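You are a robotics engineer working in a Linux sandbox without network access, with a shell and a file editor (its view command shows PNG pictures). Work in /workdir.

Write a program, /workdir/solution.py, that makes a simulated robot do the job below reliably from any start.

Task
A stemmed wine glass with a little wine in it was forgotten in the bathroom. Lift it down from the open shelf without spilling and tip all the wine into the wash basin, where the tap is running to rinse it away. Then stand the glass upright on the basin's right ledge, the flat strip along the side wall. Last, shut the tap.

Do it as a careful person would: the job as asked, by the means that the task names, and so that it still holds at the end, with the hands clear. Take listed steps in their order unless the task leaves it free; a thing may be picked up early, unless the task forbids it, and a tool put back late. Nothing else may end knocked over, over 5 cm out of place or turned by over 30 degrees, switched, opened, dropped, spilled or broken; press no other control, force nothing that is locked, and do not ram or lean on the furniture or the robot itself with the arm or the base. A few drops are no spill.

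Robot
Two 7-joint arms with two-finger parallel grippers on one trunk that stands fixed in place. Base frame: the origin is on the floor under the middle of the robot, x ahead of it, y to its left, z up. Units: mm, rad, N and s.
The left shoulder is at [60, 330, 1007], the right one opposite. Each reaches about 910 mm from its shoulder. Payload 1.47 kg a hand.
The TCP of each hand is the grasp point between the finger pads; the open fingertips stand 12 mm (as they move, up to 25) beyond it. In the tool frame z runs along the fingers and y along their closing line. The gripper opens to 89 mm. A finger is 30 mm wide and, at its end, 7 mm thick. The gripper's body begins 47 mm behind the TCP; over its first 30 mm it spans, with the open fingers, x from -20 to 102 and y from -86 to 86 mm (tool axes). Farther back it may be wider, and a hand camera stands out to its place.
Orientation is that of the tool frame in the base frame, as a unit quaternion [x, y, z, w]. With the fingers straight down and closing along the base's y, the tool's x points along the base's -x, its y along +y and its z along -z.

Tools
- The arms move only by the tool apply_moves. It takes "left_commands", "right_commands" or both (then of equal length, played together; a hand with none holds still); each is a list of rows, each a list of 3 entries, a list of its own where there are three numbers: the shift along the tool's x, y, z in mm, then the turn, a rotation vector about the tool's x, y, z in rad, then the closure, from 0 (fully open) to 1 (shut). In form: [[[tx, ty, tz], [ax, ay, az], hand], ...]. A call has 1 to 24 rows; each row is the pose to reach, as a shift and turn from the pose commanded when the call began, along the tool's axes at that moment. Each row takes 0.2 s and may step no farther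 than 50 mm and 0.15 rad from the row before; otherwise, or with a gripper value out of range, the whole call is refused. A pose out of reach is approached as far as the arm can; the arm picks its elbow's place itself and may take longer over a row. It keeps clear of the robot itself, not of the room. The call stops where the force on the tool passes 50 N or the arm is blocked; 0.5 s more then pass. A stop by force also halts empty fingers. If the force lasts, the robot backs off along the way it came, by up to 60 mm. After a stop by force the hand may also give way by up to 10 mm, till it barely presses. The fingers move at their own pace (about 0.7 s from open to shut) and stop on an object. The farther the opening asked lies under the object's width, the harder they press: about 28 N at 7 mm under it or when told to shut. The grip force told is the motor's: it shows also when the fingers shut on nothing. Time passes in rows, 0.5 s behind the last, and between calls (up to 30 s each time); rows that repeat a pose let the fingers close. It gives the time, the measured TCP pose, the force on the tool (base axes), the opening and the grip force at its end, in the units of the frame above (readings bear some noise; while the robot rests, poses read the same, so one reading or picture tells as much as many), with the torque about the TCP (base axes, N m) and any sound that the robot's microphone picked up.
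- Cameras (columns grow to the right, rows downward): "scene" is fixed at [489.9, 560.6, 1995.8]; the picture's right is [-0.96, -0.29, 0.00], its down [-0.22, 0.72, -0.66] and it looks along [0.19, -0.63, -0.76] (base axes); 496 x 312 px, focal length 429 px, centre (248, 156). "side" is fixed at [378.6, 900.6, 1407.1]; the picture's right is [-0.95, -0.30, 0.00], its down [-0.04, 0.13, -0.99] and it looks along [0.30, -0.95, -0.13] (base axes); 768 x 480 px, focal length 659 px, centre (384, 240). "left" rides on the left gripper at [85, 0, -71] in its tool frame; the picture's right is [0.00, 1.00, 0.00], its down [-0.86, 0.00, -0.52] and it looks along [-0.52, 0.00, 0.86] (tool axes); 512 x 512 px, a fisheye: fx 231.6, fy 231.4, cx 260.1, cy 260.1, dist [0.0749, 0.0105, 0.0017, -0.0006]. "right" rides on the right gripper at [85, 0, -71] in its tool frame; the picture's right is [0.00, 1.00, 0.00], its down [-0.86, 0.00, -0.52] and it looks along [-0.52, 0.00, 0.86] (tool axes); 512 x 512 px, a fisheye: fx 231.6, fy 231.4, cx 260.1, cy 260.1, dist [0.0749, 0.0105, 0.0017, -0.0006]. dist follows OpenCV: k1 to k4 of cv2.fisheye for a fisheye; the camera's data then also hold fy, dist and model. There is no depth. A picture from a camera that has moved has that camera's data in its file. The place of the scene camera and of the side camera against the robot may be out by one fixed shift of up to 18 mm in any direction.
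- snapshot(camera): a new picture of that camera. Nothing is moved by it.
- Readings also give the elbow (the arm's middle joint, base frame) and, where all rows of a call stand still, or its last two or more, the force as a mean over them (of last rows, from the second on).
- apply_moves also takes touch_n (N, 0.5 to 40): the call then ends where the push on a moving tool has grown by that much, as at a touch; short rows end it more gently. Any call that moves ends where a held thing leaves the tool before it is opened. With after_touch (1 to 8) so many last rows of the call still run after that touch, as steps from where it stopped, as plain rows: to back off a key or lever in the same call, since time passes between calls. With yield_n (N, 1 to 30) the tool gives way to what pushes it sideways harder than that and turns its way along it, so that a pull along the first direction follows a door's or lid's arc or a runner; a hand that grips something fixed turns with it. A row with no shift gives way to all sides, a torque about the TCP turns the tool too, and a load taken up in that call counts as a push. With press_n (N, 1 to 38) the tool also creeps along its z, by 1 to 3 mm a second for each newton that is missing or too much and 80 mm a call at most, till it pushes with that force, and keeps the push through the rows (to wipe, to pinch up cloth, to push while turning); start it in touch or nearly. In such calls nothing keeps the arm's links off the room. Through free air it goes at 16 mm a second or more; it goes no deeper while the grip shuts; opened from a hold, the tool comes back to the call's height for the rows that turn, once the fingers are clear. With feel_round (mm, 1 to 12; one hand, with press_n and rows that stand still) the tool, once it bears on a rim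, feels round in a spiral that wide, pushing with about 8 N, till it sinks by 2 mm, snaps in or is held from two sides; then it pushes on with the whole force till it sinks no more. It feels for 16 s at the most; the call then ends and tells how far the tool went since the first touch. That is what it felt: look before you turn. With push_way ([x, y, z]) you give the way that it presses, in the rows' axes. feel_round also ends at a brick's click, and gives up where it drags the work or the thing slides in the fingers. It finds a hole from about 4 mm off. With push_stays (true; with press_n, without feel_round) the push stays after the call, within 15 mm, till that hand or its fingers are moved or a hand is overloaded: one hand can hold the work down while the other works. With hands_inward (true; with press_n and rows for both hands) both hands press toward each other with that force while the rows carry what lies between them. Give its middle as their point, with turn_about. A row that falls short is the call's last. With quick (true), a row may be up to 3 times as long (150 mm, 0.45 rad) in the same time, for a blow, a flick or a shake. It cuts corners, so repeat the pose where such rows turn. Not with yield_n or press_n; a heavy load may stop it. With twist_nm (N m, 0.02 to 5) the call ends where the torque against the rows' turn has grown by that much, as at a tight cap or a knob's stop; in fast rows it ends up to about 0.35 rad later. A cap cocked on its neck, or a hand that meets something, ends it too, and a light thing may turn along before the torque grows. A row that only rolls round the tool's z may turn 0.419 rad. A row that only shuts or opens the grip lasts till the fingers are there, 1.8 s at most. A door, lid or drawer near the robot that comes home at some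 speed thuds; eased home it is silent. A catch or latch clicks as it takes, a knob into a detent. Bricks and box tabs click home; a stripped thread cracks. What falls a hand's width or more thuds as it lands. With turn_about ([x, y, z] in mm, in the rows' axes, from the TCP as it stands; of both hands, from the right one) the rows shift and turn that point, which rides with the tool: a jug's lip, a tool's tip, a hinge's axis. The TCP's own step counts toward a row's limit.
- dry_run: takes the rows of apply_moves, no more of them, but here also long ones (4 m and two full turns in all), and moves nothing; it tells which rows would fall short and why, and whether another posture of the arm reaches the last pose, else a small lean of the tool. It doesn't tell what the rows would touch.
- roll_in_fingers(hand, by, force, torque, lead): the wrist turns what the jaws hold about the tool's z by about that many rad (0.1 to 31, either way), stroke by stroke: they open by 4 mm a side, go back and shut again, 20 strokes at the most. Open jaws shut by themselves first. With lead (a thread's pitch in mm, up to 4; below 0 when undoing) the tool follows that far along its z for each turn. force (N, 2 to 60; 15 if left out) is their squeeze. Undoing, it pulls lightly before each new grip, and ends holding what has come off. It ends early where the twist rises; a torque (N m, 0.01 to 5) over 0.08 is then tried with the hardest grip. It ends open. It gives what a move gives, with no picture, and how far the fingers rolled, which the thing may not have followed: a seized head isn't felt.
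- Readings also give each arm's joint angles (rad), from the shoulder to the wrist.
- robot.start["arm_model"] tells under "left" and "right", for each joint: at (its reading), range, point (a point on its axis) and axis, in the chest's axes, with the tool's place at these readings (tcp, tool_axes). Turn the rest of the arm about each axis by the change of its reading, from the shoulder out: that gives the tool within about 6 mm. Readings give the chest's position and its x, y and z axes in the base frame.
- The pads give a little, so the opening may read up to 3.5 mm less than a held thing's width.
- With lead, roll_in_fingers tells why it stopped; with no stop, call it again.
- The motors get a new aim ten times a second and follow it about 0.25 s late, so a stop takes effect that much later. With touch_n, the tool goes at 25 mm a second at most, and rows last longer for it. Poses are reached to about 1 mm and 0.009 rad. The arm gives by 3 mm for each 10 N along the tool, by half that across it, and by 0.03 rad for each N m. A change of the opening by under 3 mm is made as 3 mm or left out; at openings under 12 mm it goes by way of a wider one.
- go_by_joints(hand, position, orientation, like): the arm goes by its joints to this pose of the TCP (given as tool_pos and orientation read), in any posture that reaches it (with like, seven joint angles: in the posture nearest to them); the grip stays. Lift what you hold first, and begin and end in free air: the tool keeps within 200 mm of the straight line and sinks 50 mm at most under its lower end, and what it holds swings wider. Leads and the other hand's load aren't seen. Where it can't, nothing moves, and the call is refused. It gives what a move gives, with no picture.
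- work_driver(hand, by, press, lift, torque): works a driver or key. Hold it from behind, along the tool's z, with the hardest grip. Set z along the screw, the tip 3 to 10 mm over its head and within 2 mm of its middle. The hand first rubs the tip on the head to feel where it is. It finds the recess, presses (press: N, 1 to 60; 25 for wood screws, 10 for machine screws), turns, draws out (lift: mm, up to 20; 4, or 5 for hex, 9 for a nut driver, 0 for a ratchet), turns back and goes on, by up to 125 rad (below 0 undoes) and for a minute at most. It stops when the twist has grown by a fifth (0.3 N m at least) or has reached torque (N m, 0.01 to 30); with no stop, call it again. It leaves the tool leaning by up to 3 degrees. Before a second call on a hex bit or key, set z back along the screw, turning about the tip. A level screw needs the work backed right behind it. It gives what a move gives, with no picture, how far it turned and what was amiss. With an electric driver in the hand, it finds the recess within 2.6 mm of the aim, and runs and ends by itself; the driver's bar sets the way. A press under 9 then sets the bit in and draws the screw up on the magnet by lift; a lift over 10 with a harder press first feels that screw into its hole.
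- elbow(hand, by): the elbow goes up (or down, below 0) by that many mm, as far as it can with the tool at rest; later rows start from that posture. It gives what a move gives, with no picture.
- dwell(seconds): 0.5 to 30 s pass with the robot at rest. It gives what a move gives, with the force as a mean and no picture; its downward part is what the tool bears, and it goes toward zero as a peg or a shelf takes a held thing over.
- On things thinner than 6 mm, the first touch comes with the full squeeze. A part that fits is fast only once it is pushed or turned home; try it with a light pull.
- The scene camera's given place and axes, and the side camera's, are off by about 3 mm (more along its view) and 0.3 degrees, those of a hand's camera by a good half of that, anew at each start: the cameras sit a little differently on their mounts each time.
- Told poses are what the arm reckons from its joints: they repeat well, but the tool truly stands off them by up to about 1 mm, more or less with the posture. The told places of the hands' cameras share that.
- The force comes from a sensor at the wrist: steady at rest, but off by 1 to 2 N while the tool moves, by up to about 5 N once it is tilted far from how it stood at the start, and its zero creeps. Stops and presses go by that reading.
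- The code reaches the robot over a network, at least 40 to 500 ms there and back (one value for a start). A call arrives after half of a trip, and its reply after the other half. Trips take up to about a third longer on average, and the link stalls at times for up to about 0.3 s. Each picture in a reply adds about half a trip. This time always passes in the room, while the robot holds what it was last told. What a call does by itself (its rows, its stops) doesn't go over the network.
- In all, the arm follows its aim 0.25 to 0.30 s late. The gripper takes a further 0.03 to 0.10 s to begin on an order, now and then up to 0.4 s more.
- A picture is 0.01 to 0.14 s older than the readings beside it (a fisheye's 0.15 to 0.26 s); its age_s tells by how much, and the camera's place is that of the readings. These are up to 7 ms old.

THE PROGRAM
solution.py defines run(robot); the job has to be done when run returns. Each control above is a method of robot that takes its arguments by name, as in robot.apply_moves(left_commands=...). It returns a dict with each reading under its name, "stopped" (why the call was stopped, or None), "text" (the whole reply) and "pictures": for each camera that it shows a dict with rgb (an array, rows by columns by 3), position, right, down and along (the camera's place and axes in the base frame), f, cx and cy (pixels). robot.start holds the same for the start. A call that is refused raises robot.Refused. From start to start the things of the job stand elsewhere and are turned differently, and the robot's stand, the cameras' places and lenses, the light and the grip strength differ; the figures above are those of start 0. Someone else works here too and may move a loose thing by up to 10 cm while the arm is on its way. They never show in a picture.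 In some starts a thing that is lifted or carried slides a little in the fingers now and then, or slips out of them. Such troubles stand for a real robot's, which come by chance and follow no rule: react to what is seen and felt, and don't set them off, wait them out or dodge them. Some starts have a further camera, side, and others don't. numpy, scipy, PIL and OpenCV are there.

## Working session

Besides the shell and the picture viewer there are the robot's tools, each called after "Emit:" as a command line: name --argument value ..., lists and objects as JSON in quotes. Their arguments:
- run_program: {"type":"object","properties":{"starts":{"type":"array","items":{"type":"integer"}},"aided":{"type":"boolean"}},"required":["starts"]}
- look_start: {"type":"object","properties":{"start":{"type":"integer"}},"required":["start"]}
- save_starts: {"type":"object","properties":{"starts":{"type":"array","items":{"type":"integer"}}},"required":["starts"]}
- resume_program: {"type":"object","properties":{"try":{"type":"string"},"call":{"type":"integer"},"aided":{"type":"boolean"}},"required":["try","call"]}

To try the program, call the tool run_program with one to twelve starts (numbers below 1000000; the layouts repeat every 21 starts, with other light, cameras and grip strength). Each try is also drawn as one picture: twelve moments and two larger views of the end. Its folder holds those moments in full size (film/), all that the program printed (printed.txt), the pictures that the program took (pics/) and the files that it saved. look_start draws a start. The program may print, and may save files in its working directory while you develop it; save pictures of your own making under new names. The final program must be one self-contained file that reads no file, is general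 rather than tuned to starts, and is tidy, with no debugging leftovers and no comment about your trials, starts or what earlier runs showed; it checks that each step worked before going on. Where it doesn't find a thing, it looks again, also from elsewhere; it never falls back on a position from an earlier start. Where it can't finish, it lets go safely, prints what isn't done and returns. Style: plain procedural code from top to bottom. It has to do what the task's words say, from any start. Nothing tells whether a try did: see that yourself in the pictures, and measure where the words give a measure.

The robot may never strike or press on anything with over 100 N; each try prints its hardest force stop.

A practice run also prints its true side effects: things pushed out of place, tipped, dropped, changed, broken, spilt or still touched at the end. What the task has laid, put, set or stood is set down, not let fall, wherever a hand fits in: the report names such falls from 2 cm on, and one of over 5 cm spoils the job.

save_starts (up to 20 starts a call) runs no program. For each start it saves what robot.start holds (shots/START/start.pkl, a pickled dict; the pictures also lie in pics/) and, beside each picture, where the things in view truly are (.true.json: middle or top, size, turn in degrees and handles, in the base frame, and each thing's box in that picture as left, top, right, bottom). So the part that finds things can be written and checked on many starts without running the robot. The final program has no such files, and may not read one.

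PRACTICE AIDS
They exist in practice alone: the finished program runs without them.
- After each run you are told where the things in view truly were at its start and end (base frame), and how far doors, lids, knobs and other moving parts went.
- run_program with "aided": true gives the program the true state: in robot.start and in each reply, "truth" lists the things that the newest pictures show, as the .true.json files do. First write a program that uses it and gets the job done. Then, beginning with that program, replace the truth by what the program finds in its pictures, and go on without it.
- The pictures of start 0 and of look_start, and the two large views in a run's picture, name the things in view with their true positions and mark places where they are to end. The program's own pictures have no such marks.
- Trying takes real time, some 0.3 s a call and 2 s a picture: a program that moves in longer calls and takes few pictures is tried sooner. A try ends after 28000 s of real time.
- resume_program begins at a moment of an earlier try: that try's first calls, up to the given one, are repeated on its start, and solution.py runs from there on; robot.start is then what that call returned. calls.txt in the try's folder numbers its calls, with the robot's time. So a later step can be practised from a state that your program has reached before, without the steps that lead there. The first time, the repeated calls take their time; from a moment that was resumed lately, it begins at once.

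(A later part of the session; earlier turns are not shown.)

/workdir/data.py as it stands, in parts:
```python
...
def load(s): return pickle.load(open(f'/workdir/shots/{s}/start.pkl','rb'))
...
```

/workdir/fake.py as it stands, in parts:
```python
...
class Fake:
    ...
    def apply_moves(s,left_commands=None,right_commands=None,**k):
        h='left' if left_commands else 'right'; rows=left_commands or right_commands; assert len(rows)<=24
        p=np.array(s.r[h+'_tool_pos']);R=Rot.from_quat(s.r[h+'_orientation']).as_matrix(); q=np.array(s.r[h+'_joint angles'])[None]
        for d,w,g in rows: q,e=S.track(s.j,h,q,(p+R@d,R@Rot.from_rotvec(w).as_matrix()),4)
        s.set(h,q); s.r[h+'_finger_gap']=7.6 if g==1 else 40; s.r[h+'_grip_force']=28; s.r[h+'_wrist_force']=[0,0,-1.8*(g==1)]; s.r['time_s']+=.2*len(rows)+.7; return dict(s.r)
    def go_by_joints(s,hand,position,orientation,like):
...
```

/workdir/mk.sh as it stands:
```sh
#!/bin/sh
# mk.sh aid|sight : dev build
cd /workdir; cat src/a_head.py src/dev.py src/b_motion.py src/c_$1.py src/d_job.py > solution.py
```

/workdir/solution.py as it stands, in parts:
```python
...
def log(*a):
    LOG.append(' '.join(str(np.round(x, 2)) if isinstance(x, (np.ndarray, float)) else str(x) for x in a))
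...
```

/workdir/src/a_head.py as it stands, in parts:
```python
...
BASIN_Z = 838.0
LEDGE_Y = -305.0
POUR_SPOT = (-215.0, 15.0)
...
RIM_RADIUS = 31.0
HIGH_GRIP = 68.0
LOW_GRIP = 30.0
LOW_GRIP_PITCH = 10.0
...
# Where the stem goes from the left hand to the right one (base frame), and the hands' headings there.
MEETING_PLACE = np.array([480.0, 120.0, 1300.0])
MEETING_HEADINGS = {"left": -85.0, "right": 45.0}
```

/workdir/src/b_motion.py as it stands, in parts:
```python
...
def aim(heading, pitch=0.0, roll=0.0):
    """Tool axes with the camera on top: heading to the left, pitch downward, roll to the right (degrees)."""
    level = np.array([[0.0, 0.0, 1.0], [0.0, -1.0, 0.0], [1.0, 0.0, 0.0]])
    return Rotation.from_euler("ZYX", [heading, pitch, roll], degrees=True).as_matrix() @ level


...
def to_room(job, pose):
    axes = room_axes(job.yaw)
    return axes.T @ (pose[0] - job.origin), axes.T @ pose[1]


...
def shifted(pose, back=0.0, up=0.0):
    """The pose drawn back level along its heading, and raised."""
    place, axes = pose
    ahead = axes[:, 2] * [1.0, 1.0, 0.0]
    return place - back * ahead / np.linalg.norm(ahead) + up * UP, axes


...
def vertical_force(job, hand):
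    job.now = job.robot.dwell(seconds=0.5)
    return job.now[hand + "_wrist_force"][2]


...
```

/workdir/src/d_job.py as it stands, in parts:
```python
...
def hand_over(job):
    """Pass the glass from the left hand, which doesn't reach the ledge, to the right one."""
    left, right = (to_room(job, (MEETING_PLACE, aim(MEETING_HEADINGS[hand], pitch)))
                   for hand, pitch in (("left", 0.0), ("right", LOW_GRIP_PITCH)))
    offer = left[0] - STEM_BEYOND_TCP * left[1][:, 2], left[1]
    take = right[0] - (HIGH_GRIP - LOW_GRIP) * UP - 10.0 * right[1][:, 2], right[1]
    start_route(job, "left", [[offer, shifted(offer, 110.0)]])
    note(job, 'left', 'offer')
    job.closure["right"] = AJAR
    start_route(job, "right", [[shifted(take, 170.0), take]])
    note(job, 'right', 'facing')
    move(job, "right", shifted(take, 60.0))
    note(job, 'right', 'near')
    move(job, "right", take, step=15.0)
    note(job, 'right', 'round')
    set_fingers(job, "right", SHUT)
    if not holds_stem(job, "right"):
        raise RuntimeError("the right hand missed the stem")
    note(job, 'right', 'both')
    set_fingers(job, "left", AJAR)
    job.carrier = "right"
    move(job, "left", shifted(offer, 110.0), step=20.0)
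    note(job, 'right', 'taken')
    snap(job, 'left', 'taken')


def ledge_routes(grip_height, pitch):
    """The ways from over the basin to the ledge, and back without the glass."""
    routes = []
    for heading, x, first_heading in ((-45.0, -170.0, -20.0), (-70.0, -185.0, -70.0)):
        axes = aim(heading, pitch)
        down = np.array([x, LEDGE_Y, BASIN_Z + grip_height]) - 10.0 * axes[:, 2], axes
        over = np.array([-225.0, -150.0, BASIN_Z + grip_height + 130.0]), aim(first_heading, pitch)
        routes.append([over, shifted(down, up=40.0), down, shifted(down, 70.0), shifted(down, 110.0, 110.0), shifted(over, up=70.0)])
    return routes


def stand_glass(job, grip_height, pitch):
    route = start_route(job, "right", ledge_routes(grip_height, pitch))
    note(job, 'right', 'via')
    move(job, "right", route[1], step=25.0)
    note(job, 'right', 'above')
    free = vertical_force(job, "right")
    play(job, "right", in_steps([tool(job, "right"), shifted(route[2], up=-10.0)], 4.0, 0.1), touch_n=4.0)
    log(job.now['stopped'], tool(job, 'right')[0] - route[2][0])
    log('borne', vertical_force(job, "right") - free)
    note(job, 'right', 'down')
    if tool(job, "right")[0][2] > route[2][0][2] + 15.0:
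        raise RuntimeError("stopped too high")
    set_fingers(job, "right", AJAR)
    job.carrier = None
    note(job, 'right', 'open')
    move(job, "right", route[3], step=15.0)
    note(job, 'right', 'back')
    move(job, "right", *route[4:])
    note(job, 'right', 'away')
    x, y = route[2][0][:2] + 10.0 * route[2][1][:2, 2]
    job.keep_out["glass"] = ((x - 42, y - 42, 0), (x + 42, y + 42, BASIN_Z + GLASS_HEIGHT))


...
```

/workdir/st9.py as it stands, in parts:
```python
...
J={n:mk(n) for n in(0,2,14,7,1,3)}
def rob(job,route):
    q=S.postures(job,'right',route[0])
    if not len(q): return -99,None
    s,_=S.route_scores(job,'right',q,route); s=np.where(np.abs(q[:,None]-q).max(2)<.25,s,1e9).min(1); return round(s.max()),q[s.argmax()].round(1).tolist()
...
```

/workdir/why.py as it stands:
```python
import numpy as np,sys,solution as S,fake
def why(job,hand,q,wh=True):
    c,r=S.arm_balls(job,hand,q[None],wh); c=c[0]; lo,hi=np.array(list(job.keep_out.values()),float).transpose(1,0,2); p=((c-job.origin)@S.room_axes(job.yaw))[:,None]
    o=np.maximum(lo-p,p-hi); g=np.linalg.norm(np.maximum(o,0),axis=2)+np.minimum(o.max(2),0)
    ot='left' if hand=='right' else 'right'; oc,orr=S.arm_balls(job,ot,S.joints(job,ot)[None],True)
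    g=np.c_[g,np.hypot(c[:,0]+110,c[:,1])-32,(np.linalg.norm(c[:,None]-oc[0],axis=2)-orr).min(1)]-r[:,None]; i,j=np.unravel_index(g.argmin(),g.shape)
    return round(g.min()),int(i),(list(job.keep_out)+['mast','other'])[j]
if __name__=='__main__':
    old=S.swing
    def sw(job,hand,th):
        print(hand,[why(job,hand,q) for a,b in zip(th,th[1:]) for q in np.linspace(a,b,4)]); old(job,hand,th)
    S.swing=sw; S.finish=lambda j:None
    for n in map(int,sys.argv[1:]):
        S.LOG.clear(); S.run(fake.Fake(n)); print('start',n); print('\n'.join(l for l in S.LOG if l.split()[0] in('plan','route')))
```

```bash
cd /workdir; cat > t.py <<'E'
from st9 import *
def chain(x):
    H,hr,ox,oy,oz,oh,heading,lx=x; out=[]
    for n in (1,2,0,3):
        job=J[n]; right=S.to_room(job,(np.array(H,float),S.aim(hr,10))); take=right[0]-38*S.UP-10*right[1][:,2],right[1]
        axes=S.aim(heading,10); down=np.array([lx,S.LEDGE_Y,868.])-10*axes[:,2],axes; over=np.array([ox,oy,oz],float),S.aim(oh,10)
        r=rob(job,[S.shifted(take,170),take,over,S.shifted(down,up=40),down,S.shifted(down,70),S.shifted(down,110,110)]); out.append(r)
        if r[0]<45: break
    return x,out
if __name__=='__main__':
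    g=np.random.default_rng(1); ri=lambda a,b,s=10:int(g.integers(a//s,b//s+1)*s)
    X=[((ri(450,520),ri(90,160),ri(1280,1310)),ri(35,50,5),ri(-250,-180),ri(-180,-100),ri(970,1080),ri(-40,10),ri(-50,-35,5),ri(-190,-140)) for i in range(200)]
    R=Pool(2).map(chain,X,2); R.sort(key=lambda r:-min(a for a,b in r[1]))
    for r in R[:14]: print(r[0],[a for a,b in r[1]],r[1][0][1],r[1][-1][1])
E
export OMP_NUM_THREADS=1; time timeout 570 python3 t.py
```

```text
((520, 120, 1310), 35, -200, -130, 1030, -10, -50, -190) [72, 70, 89, 87] [1.2, -0.7, -0.3, 2.4, -1.5, 0.4, 1.4] [1.2, -0.7, -0.3, 2.4, -1.5, 0.4, 1.4]
((520, 150, 1300), 45, -210, -100, 1070, -40, -45, -170) [71, 70, 81, 88] [0.6, -0.5, -0.0, 2.2, -1.7, -0.2, 1.7] [0.6, -0.5, -0.0, 2.2, -1.7, -0.2, 1.7]
((500, 110, 1300), 35, -200, -120, 1050, -20, -50, -190) [75, 64, 89, 86] [-0.0, -0.8, 0.4, 2.2, -2.1, -0.4, 2.4] [1.2, -0.8, -0.3, 2.4, -1.5, 0.5, 1.4]
((510, 100, 1310), 35, -200, -100, 980, -40, -45, -170) [74, 62, 75, 80] [-0.2, -0.8, 0.5, 2.2, -1.8, -0.5, 2.2] [1.2, -0.8, -0.3, 2.4, -1.5, 0.4, 1.4]
((500, 100, 1310), 45, -240, -140, 1030, 0, -45, -170) [60, 61, 66, 63] [0.5, -0.6, -0.0, 2.2, -2.0, -0.4, 2.0] [0.6, -0.6, -0.1, 2.2, -2.4, -0.3, 2.3]
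((510, 160, 1290), 35, -200, -140, 1070, -20, -45, -190) [75, 75, 59, 77] [2.9, 0.8, -2.5, 2.1, -1.8, -0.4, 2.3] [1.3, -0.6, -0.2, 2.3, -1.6, 0.5, 1.6]
((470, 120, 1280), 35, -230, -180, 990, -30, -45, -170) [85, 74, 58, 70] [-0.0, -0.9, 0.5, 2.2, -2.1, -0.4, 2.5] [1.4, -0.8, -0.2, 2.5, -1.6, 0.6, 1.5]
((460, 140, 1290), 35, -230, -150, 990, -20, -50, -160) [58, 68, 87, 69] [1.4, -0.8, -0.2, 2.4, -1.6, 0.7, 1.5] [1.3, -0.8, -0.1, 2.4, -1.5, 0.6, 1.5]
((490, 150, 1300), 35, -180, -170, 1080, -10, -45, -180) [65, 66, 58, 68] [1.3, -0.7, -0.2, 2.4, -1.6, 0.6, 1.5] [1.1, -0.6, -0.1, 2.4, -1.5, 0.4, 1.5]
((460, 120, 1290), 40, -180, -140, 1060, -40, -45, -180) [57, 60, 69, 72] [2.8, 1.0, -2.7, 2.3, -1.6, -0.8, 2.0] [1.3, -0.9, -0.3, 2.5, -1.5, 0.4, 1.4]
((470, 130, 1310), 50, -190, -120, 1040, -20, -50, -170) [67, 55, 67, 67] [0.7, -0.6, -0.1, 2.2, -2.2, -0.3, 2.1] [0.7, -0.6, -0.1, 2.2, -2.2, -0.3, 2.1]
((500, 150, 1310), 40, -190, -130, 1040, -20, -45, -170) [69, 54, 63, 83] [-1.8, 0.7, 2.8, 2.3, -1.6, 0.4, 1.4] [1.1, -0.6, -0.2, 2.3, -1.5, 0.2, 1.4]
((460, 130, 1300), 35, -200, -130, 1070, 0, -45, -190) [53, 69, 61, 67] [1.2, -0.8, -0.1, 2.4, -1.5, 0.6, 1.5] [1.2, -0.8, -0.1, 2.4, -1.5, 0.6, 1.5]
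((460, 140, 1300), 50, -230, -160, 990, -10, -45, -140) [59, 53, 89, 86] [0.7, -0.6, -0.1, 2.2, -2.1, -0.3, 2.0] [0.7, -0.6, -0.1, 2.2, -2.1, -0.3, 2.0]
real	1m32.933s
user	3m1.908s
sys	0m0.255s
```

```bash
cd /workdir; python3 - <<'E'
s=open('src/a_head.py').read()
s=s.replace("[480.0, 120.0, 1300.0]","[510.0, 130.0, 1305.0]").replace('{"left": -85.0, "right": 45.0}','{"left": -90.0, "right": 38.0}')
open('src/a_head.py','w').write(s)
s=open('src/d_job.py').read()
s=s.replace("[[shifted(take, 170.0), take]]","[[shifted(take, 170.0), take, *route] for route in ledge_routes(LOW_GRIP, LOW_GRIP_PITCH)]")
s=s.replace("((-45.0, -170.0, -20.0), (-70.0, -185.0, -70.0))","((-48.0, -180.0, -20.0), (-70.0, -185.0, -70.0))")
s=s.replace("np.array([-225.0, -150.0, BASIN_Z + grip_height + 130.0])","np.array([-210.0, -135.0, 1045.0])").replace("shifted(over, up=70.0)","shifted(over, up=40.0)")
open('src/d_job.py','w').write(s)
E
./mk.sh aid; export OMP_NUM_THREADS=1; python3 why.py 0 1 2 3 14| grep -v "^left \[\|^right \["
```

```text
start 0
plan left here [   1. -270.] best 123 [ 0.86 -0.38 -0.34  2.1  -1.96  0.59  1.88]
route left [  123. -1864.] t 13.5
route left [   67. -1831.] t 14.4
plan left here [-1161.] best 57 [ 1.6  -0.75 -1.18  1.88  0.88  1.05 -1.54]
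route left [81.] t 63.0
plan right here [-50. -26.] best 84 [ 1.08 -0.68 -0.22  2.37 -1.51  0.26  1.41]
route right [90. 76.] t 75.9
route right [64. 32.] t 83.5
route right [-304.   67.] t 99.3
start 1
plan left here [-368.  -35.] best 114 [ 0.56 -0.47 -0.33  2.15 -2.14  0.31  2.01]
route left [ 115. -852.] t 13.5
plan left here [  39. -953.] best 82 [ 0.16 -0.21 -0.03  1.92 -2.37  0.19  2.37]
route left [   93. -1824.] t 18.4
plan left here [-909.] best 83 [ 0.98 -0.17 -1.02  1.83  1.42  1.57 -1.74]
route left [106.] t 70.2
plan right here [-2094. -2224.] best 61 [ 1.08 -0.68 -0.22  2.37 -1.51  0.26  1.41]
route right [61. 61.] t 79.1
route right [61. 32.] t 86.7
route right [-105.   67.] t 101.9
start 2
plan left here [  -5. -325.] best 103 [-1.51 -1.19  1.02  2.11  2.23  0.69 -1.21]
route left [ 50. 103.] t 11.5
route left [50. 97.] t 12.4
route left [85.] t 50.8
plan right here [-52. -18.] best 49 [ 0.09 -0.66  0.39  2.14 -2.09 -0.34  2.31]
plan right here [    49. -10524.] best 49 [ 0.09 -0.66  0.39  2.14 -2.09 -0.34  2.31]
route right [    49. -10524.] t 65.5
route right [    58. -10524.] t 73.3
route right [60. 67.] t 88.5
start 3
plan left here [-407.   50.] best 127 [ 0.48 -0.41 -0.15  2.13 -2.03  0.37  1.99]
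route left [  130. -1841.] t 13.5
route left [  121. -1862.] t 14.4
plan left here [-1029.] best 68 [ 0.99 -0.17 -1.02  1.83  1.42  1.57 -1.74]
route left [105.] t 66.6
plan right here [-2036. -2186.] best 87 [ 1.09 -0.68 -0.23  2.37 -1.51  0.27  1.41]
route right [87. 74.] t 77.5
route right [62. 32.] t 85.1
route right [74. 67.] t 100.7
start 14
plan right here [ -914. -1667.] best 122 [ 0.45 -0.6  -0.1   2.32 -1.69  1.17  1.73]
route right [-336.  128.] t 13.5
route right [-336.   97.] t 14.4
plan right here [ 6. 25.] best 28 [-0.34 -0.22 -0.12  2.62 -1.6   1.58  2.41]
route right [ 6. 25.] t 52.8
plan right here [17. 48.] best 73 [ 0.02 -0.88 -0.27  2.75 -1.47  0.97  1.66]
route right [14. 73.] t 70.2
```

```bash
cd /workdir; python3 - <<'E'
s=open('src/d_job.py').read()
s=s.replace('''    for heading, x, first_heading in ((-48.0, -180.0, -20.0), (-70.0, -185.0, -70.0)):''','''    for heading, over in ((-48.0, (np.array([-210.0, -135.0, 1045.0]), aim(-20.0, pitch))),
                          (-70.0, (np.array([-220.0, -165.0, 1060.0]), aim(-70.0, pitch)))):''')
s=s.replace('''        over = np.array([-210.0, -135.0, 1045.0]), aim(first_heading, pitch)
''','')
s=s.replace("np.array([x, LEDGE_Y, BASIN_Z + grip_height])","np.array([*LEDGE_SPOT, BASIN_Z + grip_height])")
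s=s.replace("x, y = route[2][0][:2] + 10.0 * route[2][1][:2, 2]","x, y = LEDGE_SPOT")
open('src/d_job.py','w').write(s)
s=open('src/a_head.py').read()
s=s.replace("LEDGE_Y = -305.0","LEDGE_SPOT = (-180.0, -305.0)")
open('src/a_head.py','w').write(s)
E
./mk.sh aid; export OMP_NUM_THREADS=1; python3 why.py 14| grep -v "^left \[\|^right \["
```

```text
start 14
plan right here [ -914. -1667.] best 122 [ 0.45 -0.6  -0.1   2.32 -1.69  1.17  1.73]
route right [-336.  128.] t 13.5
route right [-336.   97.] t 14.4
plan right here [ 6. 35.] best 58 [-1.04 -0.35  0.43  2.67 -1.6   1.33  2.37]
route right [-22.  59.] t 56.8
route right [52. 69.] t 69.0
```

Emit:
run_program --starts '[0,1,2,14]' --aided true

```text
start 0: the program ran to its end; ended at 128 s after 82 calls; force stops 0; side effects: none; picture: runs/008_start0/film.png
truly, at the start (base frame, mm): wine glass middle [856.0, 224.0, 1313.0], turned -78.0 degrees; wash basin middle [670.0, -123.0, 780.0], turned -90.0 degrees; basin's right ledge top [670.0, -438.0, 838.0], turned -90.0 degrees; basin tap middle [805.0, -134.0, 1000.0], turned to 12.0 degrees (shut 0.0, open 25.0); hair dryer cord middle [453.0, -509.0, 1115.0]; hair dryer plug middle [588.0, -487.0, 1245.0], turned -180.0 degrees; sensor soap dispenser middle [476.0, 330.0, 933.0], turned -90.0 degrees; make-up mirror head middle [622.0, 430.0, 1048.0], turned to 0.0 degrees (shut 0.0, open 25.0); hair dryer middle [344.0, -594.0, 1425.0], turned -90.0 degrees; toothbrush beaker middle [511.0, -465.0, 1538.0], turned -90.0 degrees; toothbrush middle [510.0, -465.0, 1584.0], turned -90.0 degrees; toothbrush beaker middle [575.0, -465.0, 1538.0], turned -90.0 degrees; make-up sponge middle [424.0, 513.0, 857.0]; toothbrush middle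 [574.0, -465.0, 1584.0], turned -90.0 degrees
truly, at the end (base frame, mm): wine glass middle [648.0, -437.0, 940.0], turned 70.0 degrees; wash basin middle [670.0, -123.0, 780.0], turned -90.0 degrees; basin's right ledge top [670.0, -438.0, 838.0], turned -90.0 degrees; basin tap middle [802.0, -134.0, 995.0], turned to -0.0 degrees (shut 0.0, open 25.0); basin temperature ring middle [810.0, -134.0, 973.0], turned to 0.0 degrees (shut 0.0, open 90.0); foam hand wash pump middle [817.0, -197.0, 1003.0], slid to -0.0 (shut 0.0, open 12.0); cleansing puff middle [881.0, -29.0, 1049.0]; lens case right lid middle [830.0, 14.0, 1225.0], turned to -0.0 degrees (shut 0.0, open 120.0); contact lens case middle [830.0, 30.0, 1216.0], turned -90.0 degrees; hair roller middle [877.0, 12.0, 1026.0], turned -90.0 degrees; lens case left lid middle [830.0, 46.0, 1225.0], turned to -0.0 degrees (shut 0.0, open 120.0); foam hand wash bottle middle [825.0, -202.0, 910.0], turned -125.0 degrees; hair clip jaw middle [872.0, -266.0, 1019.0], turned to -0.0 degrees (shut 0.0, open 18.0); hair clip middle [872.0, -269.0, 1025.0], turned 0.0 degrees; make-up mirror head middle [622.0, 430.0, 1048.0], turned to 0.0 degrees (shut 0.0, open 25.0); hair clip jaw middle [872.0, -301.0, 1030.0], turned to -0.0 degrees (shut 0.0, open 18.0)
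truly, parts that move: basin tap turns from 0 (shut) to 25 (open) degrees: 12 at the start, -0 to 12 on the way, -0 at the end; make-up mirror head turns from 0 (shut) to 25 (open) degrees: 0 at the start, 0 to 0 on the way, 0 at the end; lens case left lid turns from 0 (shut) to 120 (open) degrees: -0 at the start, -0 to -0 on the way, -0 at the end; lens case right lid turns from 0 (shut) to 120 (open) degrees: -0 at the start, -0 to -0 on the way, -0 at the end; basin temperature ring turns from 0 (shut) to 90 (open) degrees: 0 at the start, 0 to 0 on the way, 0 at the end; foam hand wash pump slides from 0 (shut) to 12 (open) mm: -0 at the start, -0 to -0 on the way, -0 at the end; hair clip jaw turns from 0 (shut) to 18 (open) degrees: -0 at the start, -0 to -0 on the way, -0 at the end; hair clip jaw turns from 0 (shut) to 18 (open) degrees: -0 at the start, -0 to -0 on the way, -0 at the end

start 1: the program ran to its end; ended at 147 s after 84 calls; force stops 0; side effects: none; picture: runs/008_start1/film.png
truly, at the start (base frame, mm): wine glass middle [853.0, 233.0, 1313.0], turned 92.0 degrees; wash basin middle [670.0, -23.0, 780.0], turned -90.0 degrees; basin's right ledge top [670.0, -338.0, 838.0], turned -90.0 degrees; basin tap middle [805.0, -34.0, 1000.0], turned to 12.0 degrees (shut 0.0, open 25.0); hair dryer cord middle [453.0, -409.0, 1115.0]; hair dryer plug middle [588.0, -387.0, 1245.0], turned -180.0 degrees; hair dryer middle [344.0, -494.0, 1425.0], turned -90.0 degrees; sensor soap dispenser middle [476.0, 430.0, 933.0], turned -90.0 degrees; toothbrush beaker middle [511.0, -365.0, 1538.0], turned -90.0 degrees; toothbrush middle [510.0, -365.0, 1584.0], turned -90.0 degrees; toothbrush beaker middle [575.0, -365.0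, 1538.0], turned -90.0 degrees; make-up mirror head middle [622.0, 530.0, 1048.0], turned to 0.0 degrees (shut 0.0, open 25.0); toothbrush middle [574.0, -365.0, 1584.0], turned -90.0 degrees; sponge middle [560.0, 285.0, 854.0]; toothbrush beaker middle [653.0, -365.0, 1538.0], turned -90.0 degrees
truly, at the end (base frame, mm): wine glass middle [650.0, -340.0, 940.0], turned -105.0 degrees; wash basin middle [670.0, -23.0, 780.0], turned -90.0 degrees; basin's right ledge top [670.0, -338.0, 838.0], turned -90.0 degrees; basin tap middle [802.0, -34.0, 995.0], turned to -0.0 degrees (shut 0.0, open 25.0); basin temperature ring middle [810.0, -34.0, 973.0], turned to 0.0 degrees (shut 0.0, open 90.0); foam hand wash pump middle [817.0, -97.0, 1003.0], slid to -0.0 (shut 0.0, open 12.0); cleansing puff middle [881.0, 71.0, 1049.0]; lens case right lid middle [830.0, 114.0, 1225.0], turned to -0.0 degrees (shut 0.0, open 120.0); contact lens case middle [830.0, 130.0, 1216.0], turned -90.0 degrees; hair roller middle [877.0, 112.0, 1026.0], turned -90.0 degrees; lens case left lid middle [830.0, 146.0, 1225.0], turned to -0.0 degrees (shut 0.0, open 120.0); foam hand wash bottle middle [825.0, -102.0, 910.0], turned -125.0 degrees; hair clip jaw middle [872.0, -166.0, 1019.0], turned to -0.0 degrees (shut 0.0, open 18.0); hair clip middle [872.0, -169.0, 1025.0], turned 0.0 degrees; hair clip jaw middle [872.0, -201.0, 1030.0], turned to -0.0 degrees (shut 0.0, open 18.0); hair clip middle [881.0, -186.0, 1019.0], turned 0.0 degrees
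truly, parts that move: basin tap turns from 0 (shut) to 25 (open) degrees: 12 at the start, -0 to 12 on the way, -0 at the end; make-up mirror head turns from 0 (shut) to 25 (open) degrees: 0 at the start, 0 to 0 on the way, 0 at the end; lens case left lid turns from 0 (shut) to 120 (open) degrees: -0 at the start, -0 to -0 on the way, -0 at the end; lens case right lid turns from 0 (shut) to 120 (open) degrees: -0 at the start, -0 to -0 on the way, -0 at the end; basin temperature ring turns from 0 (shut) to 90 (open) degrees: 0 at the start, 0 to 0 on the way, 0 at the end; foam hand wash pump slides from 0 (shut) to 12 (open) mm: -0 at the start, -0 to -0 on the way, -0 at the end; hair clip jaw turns from 0 (shut) to 18 (open) degrees: -0 at the start, -0 to -0 on the way, -0 at the end; hair clip jaw turns from 0 (shut) to 18 (open) degrees: -0 at the start, -0 to -0 on the way, -0 at the end

start 2: the program ran to its end; ended at 134 s after 78 calls; force stops 0; side effects: none; picture: runs/008_start2/film.png
truly, at the start (base frame, mm): wine glass middle [899.0, 279.0, 1313.0], turned -63.0 degrees; wash basin middle [720.0, 27.0, 780.0], turned -90.0 degrees; basin's right ledge top [720.0, -288.0, 838.0], turned -90.0 degrees; basin tap middle [855.0, 16.0, 1000.0], turned to 12.0 degrees (shut 0.0, open 25.0); hair dryer cord middle [503.0, -359.0, 1115.0]; hair dryer middle [394.0, -444.0, 1425.0], turned -90.0 degrees; hair dryer plug middle [638.0, -337.0, 1245.0], turned -180.0 degrees; toothbrush beaker middle [561.0, -315.0, 1538.0], turned -90.0 degrees; sensor soap dispenser middle [526.0, 480.0, 933.0], turned -90.0 degrees; comb middle [378.0, -544.0, 1560.0], turned -90.0 degrees; toothbrush middle [560.0, -315.0, 1584.0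], turned -90.0 degrees; toothbrush beaker middle [625.0, -315.0, 1538.0], turned -90.0 degrees; toothbrush middle [624.0, -315.0, 1584.0], turned -90.0 degrees
truly, at the end (base frame, mm): wine glass middle [699.0, -289.0, 940.0], turned 107.0 degrees; wash basin middle [720.0, 27.0, 780.0], turned -90.0 degrees; basin's right ledge top [720.0, -288.0, 838.0], turned -90.0 degrees; basin tap middle [852.0, 16.0, 995.0], turned to -0.0 degrees (shut 0.0, open 25.0); basin temperature ring middle [860.0, 16.0, 973.0], turned to 0.0 degrees (shut 0.0, open 90.0); foam hand wash pump middle [867.0, -47.0, 1003.0], slid to -0.0 (shut 0.0, open 12.0); cleansing puff middle [931.0, 121.0, 1049.0]; lens case right lid middle [880.0, 164.0, 1225.0], turned to -0.0 degrees (shut 0.0, open 120.0); contact lens case middle [880.0, 180.0, 1216.0], turned -90.0 degrees; hair roller middle [927.0, 162.0, 1026.0], turned -90.0 degrees; lens case left lid middle [880.0, 196.0, 1225.0], turned to -0.0 degrees (shut 0.0, open 120.0); foam hand wash bottle middle [875.0, -52.0, 910.0], turned -125.0 degrees; hair clip jaw middle [922.0, -116.0, 1019.0], turned to -0.0 degrees (shut 0.0, open 18.0); hair clip middle [922.0, -119.0, 1025.0], turned 0.0 degrees; hair clip jaw middle [922.0, -151.0, 1030.0], turned to -0.0 degrees (shut 0.0, open 18.0); hair clip middle [931.0, -136.0, 1019.0], turned 0.0 degrees
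truly, parts that move: basin tap turns from 0 (shut) to 25 (open) degrees: 12 at the start, -0 to 12 on the way, -0 at the end; make-up mirror head turns from 0 (shut) to 25 (open) degrees: 0 at the start, 0 to 0 on the way, 0 at the end; lens case left lid turns from 0 (shut) to 120 (open) degrees: -0 at the start, -0 to -0 on the way, -0 at the end; lens case right lid turns from 0 (shut) to 120 (open) degrees: -0 at the start, -0 to -0 on the way, -0 at the end; basin temperature ring turns from 0 (shut) to 90 (open) degrees: 0 at the start, 0 to 0 on the way, 0 at the end; foam hand wash pump slides from 0 (shut) to 12 (open) mm: -0 at the start, -0 to -0 on the way, -0 at the end; hair clip jaw turns from 0 (shut) to 18 (open) degrees: -0 at the start, -0 to -0 on the way, -0 at the end; hair clip jaw turns from 0 (shut) to 18 (open) degrees: -0 at the start, -0 to -0 on the way, -0 at the end

start 14: the program ran to its end; ended at 93 s after 59 calls; force stops 0; side effects: none; picture: runs/008_start14/film.png
truly, at the start (base frame, mm): wine glass middle [699.0, -572.0, 1313.0], turned 103.0 degrees; wash basin middle [387.0, -632.0, 780.0], turned -135.0 degrees; basin's right ledge top [164.0, -854.0, 838.0], turned -135.0 degrees; basin tap middle [475.0, -735.0, 1000.0], turned to 12.0 degrees (shut 0.0, open 25.0); sensor soap dispenser middle [570.0, -174.0, 933.0], turned -135.0 degrees; lens case left lid middle [619.0, -625.0, 1225.0], turned to -0.0 degrees (shut 0.0, open 120.0); contact lens case middle [608.0, -636.0, 1216.0], turned -135.0 degrees; lens case right lid middle [597.0, -648.0, 1225.0], turned to -0.0 degrees (shut 0.0, open 120.0); sponge middle [527.0, -336.0, 854.0]
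truly, at the end (base frame, mm): wine glass middle [150.0, -839.0, 940.0], turned 29.0 degrees; wash basin middle [387.0, -632.0, 780.0], turned -135.0 degrees; basin's right ledge top [164.0, -854.0, 838.0], turned -135.0 degrees; basin tap middle [472.0, -733.0, 995.0], turned to -0.0 degrees (shut 0.0, open 25.0); basin temperature ring middle [478.0, -738.0, 973.0], turned to 0.0 degrees (shut 0.0, open 90.0); foam hand wash pump middle [439.0, -788.0, 1003.0], slid to -0.0 (shut 0.0, open 12.0); cleansing puff middle [602.0, -715.0, 1049.0]; lens case right lid middle [597.0, -648.0, 1225.0], turned to -0.0 degrees (shut 0.0, open 120.0); contact lens case middle [608.0, -636.0, 1216.0], turned -135.0 degrees; hair roller middle [629.0, -682.0, 1026.0], turned -135.0 degrees; lens case left lid middle [619.0, -625.0, 1225.0], turned to -0.0 degrees (shut 0.0, open 120.0); foam hand wash bottle middle [441.0, -797.0, 910.0], turned -170.0 degrees; hair clip jaw middle [428.0, -876.0, 1019.0], turned to -0.0 degrees (shut 0.0, open 18.0); hair clip middle [426.0, -878.0, 1025.0], turned -45.0 degrees; hair clip jaw middle [404.0, -900.0, 1030.0], turned to -0.0 degrees (shut 0.0, open 18.0); hair clip middle [421.0, -896.0, 1019.0], turned -45.0 degrees
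truly, parts that move: basin tap turns from 0 (shut) to 25 (open) degrees: 12 at the start, -0 to 12 on the way, -0 at the end; lens case left lid turns from 0 (shut) to 120 (open) degrees: -0 at the start, -0 to -0 on the way, -0 at the end; lens case right lid turns from 0 (shut) to 120 (open) degrees: -0 at the start, -0 to -0 on the way, -0 at the end; make-up mirror head turns from 0 (shut) to 25 (open) degrees: 0 at the start, 0 to 0 on the way, 0 at the end; basin temperature ring turns from 0 (shut) to 90 (open) degrees: 0 at the start, 0 to 0 on the way, 0 at the end; foam hand wash pump slides from 0 (shut) to 12 (open) mm: -0 at the start, -0 to -0 on the way, -0 at the end; hair clip jaw turns from 0 (shut) to 18 (open) degrees: -0 at the start, -0 to -0 on the way, -0 at the end; hair clip jaw turns from 0 (shut) to 18 (open) degrees: -0 at the start, -0 to -0 on the way, -0 at the end
```

```bash
cd /workdir; cat runs/008_start0/log.txt | cut -c1-190; for s in 1 2 14; do echo == $s; grep -v "^leg" runs/008_start$s/log.txt | cut -c1-170 | grep -v "^tap\|^seen\|^near\|^facing\|^round"; done
```

```text
plan left here [   1. -270.] best 123 [ 0.86 -0.38 -0.34  2.1  -1.96  0.59  1.88]
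leg [-0.06  0.03  0.01 -0.    0.04 -0.03 -0.03] [-10.  -8.   5.] 10.4
leg [-0.09  0.02  0.03  0.01  0.05 -0.05 -0.03] [-12.  -8.   4.] 12.0
leg [-0.1   0.02  0.04  0.    0.05 -0.05 -0.02] [-11.  -9.   3.] 13.7
leg [-0.05  0.01  0.03 -0.    0.02 -0.02 -0.01] [-5. -4.  1.] 15.3
leg [ 0.02 -0.01 -0.01  0.   -0.01  0.01 -0.  ] [ 1.  2. -1.] 17.0
leg [-0.03  0.    0.02  0.   -0.   -0.01  0.01] [-2. -3.  0.] 18.6
route left [  123. -1861.] t 18.6
seen [ 26. 358.] 20.1 [-250.  270. 1291.]
route left [   67. -1828.] t 20.1
seen [ 26. 358.] 23.1 [-159.  263. 1280.]
seen [ 26. 358.] 24.9 [ -79.  305. 1280.]
seen [ 26. 358.] 26.5 [ -21.  333. 1278.]
seen [ 26. 358.] 28.0 [  19.  354. 1279.]
lifted 1.80 33.9 gap 7.1 Fz -1.5 glass [  26.  359. 1323.] tilt 0 in hand c [34.  0.  9.] h [-11.   0.   9.] []
out 36.7 gap 7.1 Fz -1.6 glass [-143.  272. 1323.] tilt 0 in hand c [34.  0.  9.] h [-10.  -0.  10.] []
over 40.1 gap 7.1 Fz -1.2 glass [-219.   46. 1112.] tilt 0 in hand c [32. -0.  9.] h [-13.  -0.   9.] []
poured 56.6 gap 7.1 Fz -1.6 glass [-178.   57.  973.] tilt 138 in hand c [33.  0.  9.] h [-11.  -0.   9.] []
upright 62.2 gap 7.1 Fz -1.6 glass [-218.   46. 1108.] tilt 1 in hand c [30. -1. 11.] h [-15.  -1.  10.] []
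plan left here [-1105.] best 56 [ 1.6  -0.75 -1.18  1.88  0.88  1.05 -1.54]
leg [-0.09 -0.    0.09  0.01 -0.   -0.01  0.  ] [-1.  1.  0.] 67.0
leg [ 0.04 -0.   -0.02 -0.   -0.02  0.01  0.01] [ 3.  2. -1.] 68.7
leg [-0.04  0.01  0.02  0.    0.04 -0.   -0.02] [-4. -4.  1.] 70.4
leg [-0.02  0.01  0.   -0.    0.03  0.   -0.02] [-2. -4.  2.] 72.0
leg [-0.21  0.32 -0.04 -0.03  0.32  0.27 -0.15] [-24. -71.  46.] 73.9
route left [96.] t 73.9
offer 74.8 gap 7.1 Fz -1.5 glass [-320.  261. 1330.] tilt 1 in hand c [25.  0. 11.] h [-20.   0.  10.] []
plan right here [-50. -26.] best 84 [ 1.08 -0.68 -0.22  2.37 -1.51  0.26  1.41]
leg [-0.04  0.01  0.02  0.    0.02 -0.01 -0.02] [-4.  3.  0.] 82.7
leg [-0.05  0.01  0.02  0.    0.03 -0.02 -0.02] [-6.  5.  2.] 84.2
leg [-0.06  0.01  0.03  0.01  0.03 -0.03 -0.02] [-7.  6.  1.] 85.8
leg [-0.06  0.01  0.04  0.    0.03 -0.03 -0.01] [-7.  7.  2.] 87.3
leg [-0.07  0.01  0.04  0.    0.04 -0.04 -0.02] [-9.  7.  2.] 88.9
leg [-0.05  0.01  0.03  0.    0.02 -0.03 -0.  ] [-7.  5.  1.] 90.4
route right [90. 76.] t 90.4
facing 92.0 gap 39.7 Fz -0.3 glass [-320.  261. 1330.] tilt 1 in hand c [ 92.   1. 164.] h [ 49.   1. 172.] []
near 93.6 gap 39.7 Fz -0.3 glass [-320.  261. 1330.] tilt 1 in hand c [71.  2. 57.] h [28.  1. 65.] []
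round 95.4 gap 39.7 Fz -0.3 glass [-320.  261. 1330.] tilt 1 in hand c [63.  3. -3.] h [20.  2.  5.] []
both 96.9 gap 7.8 Fz -0.4 glass [-320.  262. 1330.] tilt 1 in hand c [63.  1. -3.] h [20. -0.  5.] []
taken 100.1 gap 7.8 Fz -0.6 glass [-322.  264. 1330.] tilt 1 in hand c [64. -1. -3.] h [19. -0.  6.] []
route right [63. 60.] t 100.1
via 104.5 gap 7.8 Fz 0.7 glass [-202. -138. 1108.] tilt 0 in hand c [64.  0. -3.] h [20.  0.  5.] []
above 107.2 gap 7.8 Fz 0.5 glass [-182. -303.  971.] tilt 0 in hand c [62. -0. -3.] h [18. -1.  4.] []
stopped in row 10 (right hand): the force on the tool changed by as much as was asked; the commanded pose now lies on the row's line, as far along as the tool got [ 1.09 -0.22  9.26]
borne 1.1
down 112.2 gap 7.8 Fz 1.6 glass [-182. -302.  941.] tilt 0 in hand c [62. -0. -4.] h [18. -0.  4.] []
open 113.4 gap 39.7 Fz 1.1 glass [-182. -303.  940.] tilt 0 in hand c [61.  0. -3.] h [18.  0.  5.] []
back 115.4 gap 39.7 Fz 0.5 glass [-182. -303.  940.] tilt 0 in hand c [83.  1. 64.] h [40.  0. 72.] []
away 118.0 gap 39.7 Fz 0.5 glass [-182. -303.  940.] tilt 0 in hand c [-129.  147.  108.] h [-172.  147.  116.] []
route right [-303.   67.] t 118.0
tap0 120.3 gap 0.0 Fz 0.6 glass [-182. -303.  940.] tilt 0 in hand c [-69. 319. 203.] h [-108.  319.  221.] []
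tap1 122.3 gap 0.0 Fz 0.5 glass [-182. -303.  940.] tilt 0 in hand c [-108.  321.   73.] h [-148.  321.   92.] []
None [-0.96  0.73 -0.8 ]
tap2 125.7 gap 0.0 Fz 11.3 glass [-182. -303.  940.] tilt 0 in hand c [-70. 321.  56.] h [-110.  321.   74.] []
tap3 128.0 gap 0.0 Fz 0.5 glass [-182. -303.  940.] tilt 0 in hand c [-62. 319. 200.] h [-102.  318.  219.] []
== 1
plan left here [-368.  -35.] best 114 [ 0.56 -0.47 -0.33  2.15 -2.14  0.31  2.01]
route left [ 116. -909.] t 19.1
plan left here [  42. -877.] best 82 [ 0.16 -0.21 -0.03  1.92 -2.37  0.19  2.37]
route left [   86. -1827.] t 28.5
lifted 1.70 44.0 gap 7.6 Fz -2.1 glass [  23.  267. 1323.] tilt 0 in hand c [35.  0.  8.] h [-9.  0.  8.] []
out 47.0 gap 7.6 Fz -1.8 glass [-167.  268. 1323.] tilt 0 in hand c [35. -0.  8.] h [-10.  -0.   8.] []
over 50.5 gap 7.6 Fz -2.1 glass [-220.   45. 1113.] tilt 0 in hand c [35.  1.  8.] h [-10.   0.   7.] []
poured 67.4 gap 7.6 Fz -1.3 glass [-178.   55.  972.] tilt 138 in hand c [35.  0.  9.] h [-9.  1.  8.] []
upright 73.1 gap 7.6 Fz -1.9 glass [-221.   46. 1113.] tilt 0 in hand c [35. -1.  8.] h [-10.  -1.   8.] []
plan left here [-903.] best 84 [ 0.98 -0.17 -1.02  1.83  1.42  1.57 -1.74]
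route left [106.] t 91.1
offer 92.8 gap 7.6 Fz -1.5 glass [-319.  162. 1339.] tilt 0 in hand c [35.  0.  9.] h [-10.   0.   9.] []
plan right here [-2072. -2205.] best 61 [ 1.08 -0.68 -0.22  2.37 -1.51  0.26  1.41]
route right [58. 62.] t 105.9
both 112.7 gap 7.3 Fz 0.0 glass [-319.  163. 1339.] tilt 0 in hand c [70. -0. -2.] h [26. -0.  6.] []
taken 116.1 gap 7.3 Fz 0.1 glass [-320.  164. 1339.] tilt 0 in hand c [71. -0. -2.] h [26. -0.  6.] []
route right [54. 58.] t 116.1
via 121.2 gap 7.3 Fz 0.2 glass [-217. -174. 1129.] tilt 0 in hand c [70.  0. -2.] h [26.  0.  6.] []
above 123.9 gap 7.3 Fz 0.1 glass [-180. -306.  979.] tilt 0 in hand c [70.  0. -2.] h [26.  0.  6.] []
stopped in row 12 (right hand): the force on the tool changed by as much as was asked; the commanded pose now lies on the row's line, as far along as the tool got [ 0.37 
borne 0.2
down 129.6 gap 7.3 Fz 0.4 glass [-180. -306.  941.] tilt 0 in hand c [70.  0. -2.] h [26.  0.  5.] []
open 131.1 gap 39.7 Fz 0.2 glass [-180. -306.  940.] tilt 0 in hand c [69.  0. -2.] h [26.  0.  5.] []
back 132.9 gap 39.7 Fz 0.2 glass [-180. -306.  940.] tilt 0 in hand c [84. -0. 67.] h [40. -0. 75.] []
away 135.7 gap 39.7 Fz -0.2 glass [-180. -306.  940.] tilt 0 in hand c [-131.   11.  173.] h [-175.   11.  181.] []
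route right [58. 71.] t 135.7
None [-0.56  0.33 -0.3 ]
== 2
plan left here [-1208. -1892.] best 103 [-1.51 -1.19  1.02  2.11  2.23  0.69 -1.21]
route left [-379.   77.] t 18.0
route left [-379.   78.] t 19.6
lifted 1.10 32.1 gap 7.6 Fz -0.8 glass [  19.  263. 1324.] tilt 0 in hand c [36. -0.  8.] h [-10.  -0.   8.] []
out 35.6 gap 7.6 Fz -1.1 glass [-171.  263. 1324.] tilt 0 in hand c [36.  0.  8.] h [-10.   0.   8.] []
over 39.9 gap 7.6 Fz -1.0 glass [-243.    6. 1113.] tilt 0 in hand c [36.  0.  8.] h [-9. -1.  8.] []
poured 56.2 gap 7.2 Fz -0.9 glass [-233.  -30.  973.] tilt 141 in hand c [37. -0. 10.] h [-7. -0.  9.] []
upright 61.7 gap 7.2 Fz -0.6 glass [-2.420e+02  1.000e+00  1.116e+03] tilt 3 in hand c [39. -0. 13.] h [-6. -0. 10.] []
route left [84.] t 61.7
offer 64.4 gap 7.2 Fz -0.8 glass [-369.  110. 1345.] tilt 3 in hand c [39. -0. 12.] h [-6. -0.  9.] []
plan right here [-52. -14.] best 49 [ 0.09 -0.66  0.39  2.14 -2.09 -0.34  2.31]
plan right here [   50. -8433.] best 49 [ 0.09 -0.66  0.39  2.14 -2.09 -0.34  2.31]
route right [   50. -8433.] t 81.5
both 93.9 gap 7.6 Fz 5.7 glass [-369.  111. 1344.] tilt 1 in hand c [73.  1. -4.] h [29.  0.  5.] []
taken 98.3 gap 7.6 Fz 0.7 glass [-370.  113. 1340.] tilt 1 in hand c [73.  0. -3.] h [30. -0.  5.] []
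plan right here [  -46. -8398.] best 70 [-1.54 -0.55  1.89  1.97 -1.57  0.52  2.32]
route right [70. 49.] t 107.6
via 108.5 gap 7.6 Fz 1.8 glass [-201. -137. 1117.] tilt 0 in hand c [72. -0. -4.] h [28. -0.  5.] []
above 111.8 gap 7.6 Fz 1.4 glass [-181. -304.  982.] tilt 1 in hand c [72.  0. -4.] h [28.  0.  5.] []
stopped in row 13 (right hand): the force on the tool changed by as much as was asked; the commanded pose now lies on the row's line, as far along as the tool got [-0.61 
borne 0.5
down 117.2 gap 7.6 Fz 2.0 glass [-181. -304.  941.] tilt 0 in hand c [73. -0. -4.] h [28. -0.  4.] []
open 119.0 gap 39.6 Fz 2.2 glass [-181. -305.  940.] tilt 0 in hand c [73.  0. -3.] h [29.  0.  5.] []
back 120.7 gap 39.6 Fz 1.3 glass [-181. -305.  940.] tilt 0 in hand c [83.  0. 65.] h [40.  0. 73.] []
away 123.5 gap 39.6 Fz 1.7 glass [-181. -305.  940.] tilt 0 in hand c [-128.  150.  109.] h [-172.  150.  117.] []
route right [60. 67.] t 123.5
None [-0.66  0.93 -0.1 ]
== 14
plan right here [ -910. -1668.] best 122 [ 0.45 -0.6  -0.1   2.32 -1.69  1.17  1.73]
route right [-343.  128.] t 18.1
route right [-344.   97.] t 19.7
lifted 1.40 32.4 gap 7.2 Fz -2.4 glass [  20.  274. 1323.] tilt 0 in hand c [35. -0.  8.] h [-9. -0.  8.] []
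out 35.1 gap 7.2 Fz -2.6 glass [-170.  274. 1324.] tilt 0 in hand c [36. -0.  8.] h [-9. -0.  8.] []
over 38.7 gap 7.2 Fz -2.9 glass [-245.    4. 1108.] tilt 0 in hand c [29.  0.  8.] h [-16.  -0.   9.] []
poured 55.0 gap 7.2 Fz -2.5 glass [-237.  -32.  979.] tilt 140 in hand c [29. -1.  9.] h [-15.  -0.   9.] []
upright 60.6 gap 7.2 Fz -2.7 glass [-243.    2. 1109.] tilt 1 in hand c [31. -0. 11.] h [-14.   0.  11.] []
plan right here [10. 39.] best 58 [-1.04 -0.35  0.43  2.67 -1.6   1.33  2.37]
route right [-24.  59.] t 69.5
via 70.4 gap 7.2 Fz -2.0 glass [-217. -176. 1090.] tilt 1 in hand c [30. -0. 11.] h [-14.  -0.  11.] []
above 72.8 gap 7.2 Fz -2.4 glass [-180. -306.  971.] tilt 1 in hand c [25.  1. 11.] h [-20.   0.  10.] []
stopped in row 10 (right hand): the force on the tool changed by as much as was asked; the commanded pose now lies on the row's line, as far along as the tool got [ 0.35 
borne 2.2
down 77.7 gap 7.2 Fz -0.4 glass [-179. -306.  941.] tilt 1 in hand c [24. -0. 11.] h [-20.   0.  10.] []
open 78.8 gap 39.6 Fz -0.7 glass [-180. -303.  940.] tilt 0 in hand c [24. -0.  8.] h [-20.  -0.   8.] []
back 80.6 gap 39.6 Fz -0.8 glass [-180. -303.  940.] tilt 0 in hand c [34. -0. 79.] h [-10.  -0.  79.] []
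away 82.7 gap 39.6 Fz -1.1 glass [-180. -303.  940.] tilt 0 in hand c [-159.   10.  143.] h [-203.   10.  143.] []
route right [46. 68.] t 82.7
None [-0.72 -0.1   0.3 ]
```

```bash
cd /workdir; sed -i 's/^HIGH_GRIP = 68.0/HIGH_GRIP = 72.0/; s/^LOW_GRIP = 30.0/LOW_GRIP = 34.0/' src/a_head.py; sed -i 's/return job.now\[hand + "_wrist_force"\]\[2\]/return job.now[hand + "_mean force"][2]/' src/b_motion.py; sed -i "s/s.r\[h+'_wrist_force'\]=/s.r[h+'_mean force']=s.r[h+'_wrist_force']=/" fake.py; ./mk.sh aid; python3 - <<'E'
import pickle
o,a,sh=pickle.load(open('/workdir/runs/008_start0/shots.pkl','rb'))
print([k for k in sh[5][3]])
E
```

```text
['stopped', 'text', 'time_s', 'left_tool_pos', 'left_orientation', 'left_wrist_force', 'left_mean force', 'left_ft_torque', 'left_finger_gap', 'left_grip_force', 'left_joint angles', 'left_elbow', 'right_tool_pos', 'right_orientation', 'right_wrist_force', 'right_mean force', 'right_ft_torque', 'right_finger_gap', 'right_grip_force', 'right_joint angles', 'right_elbow', 'chest position', 'chest axes']
```

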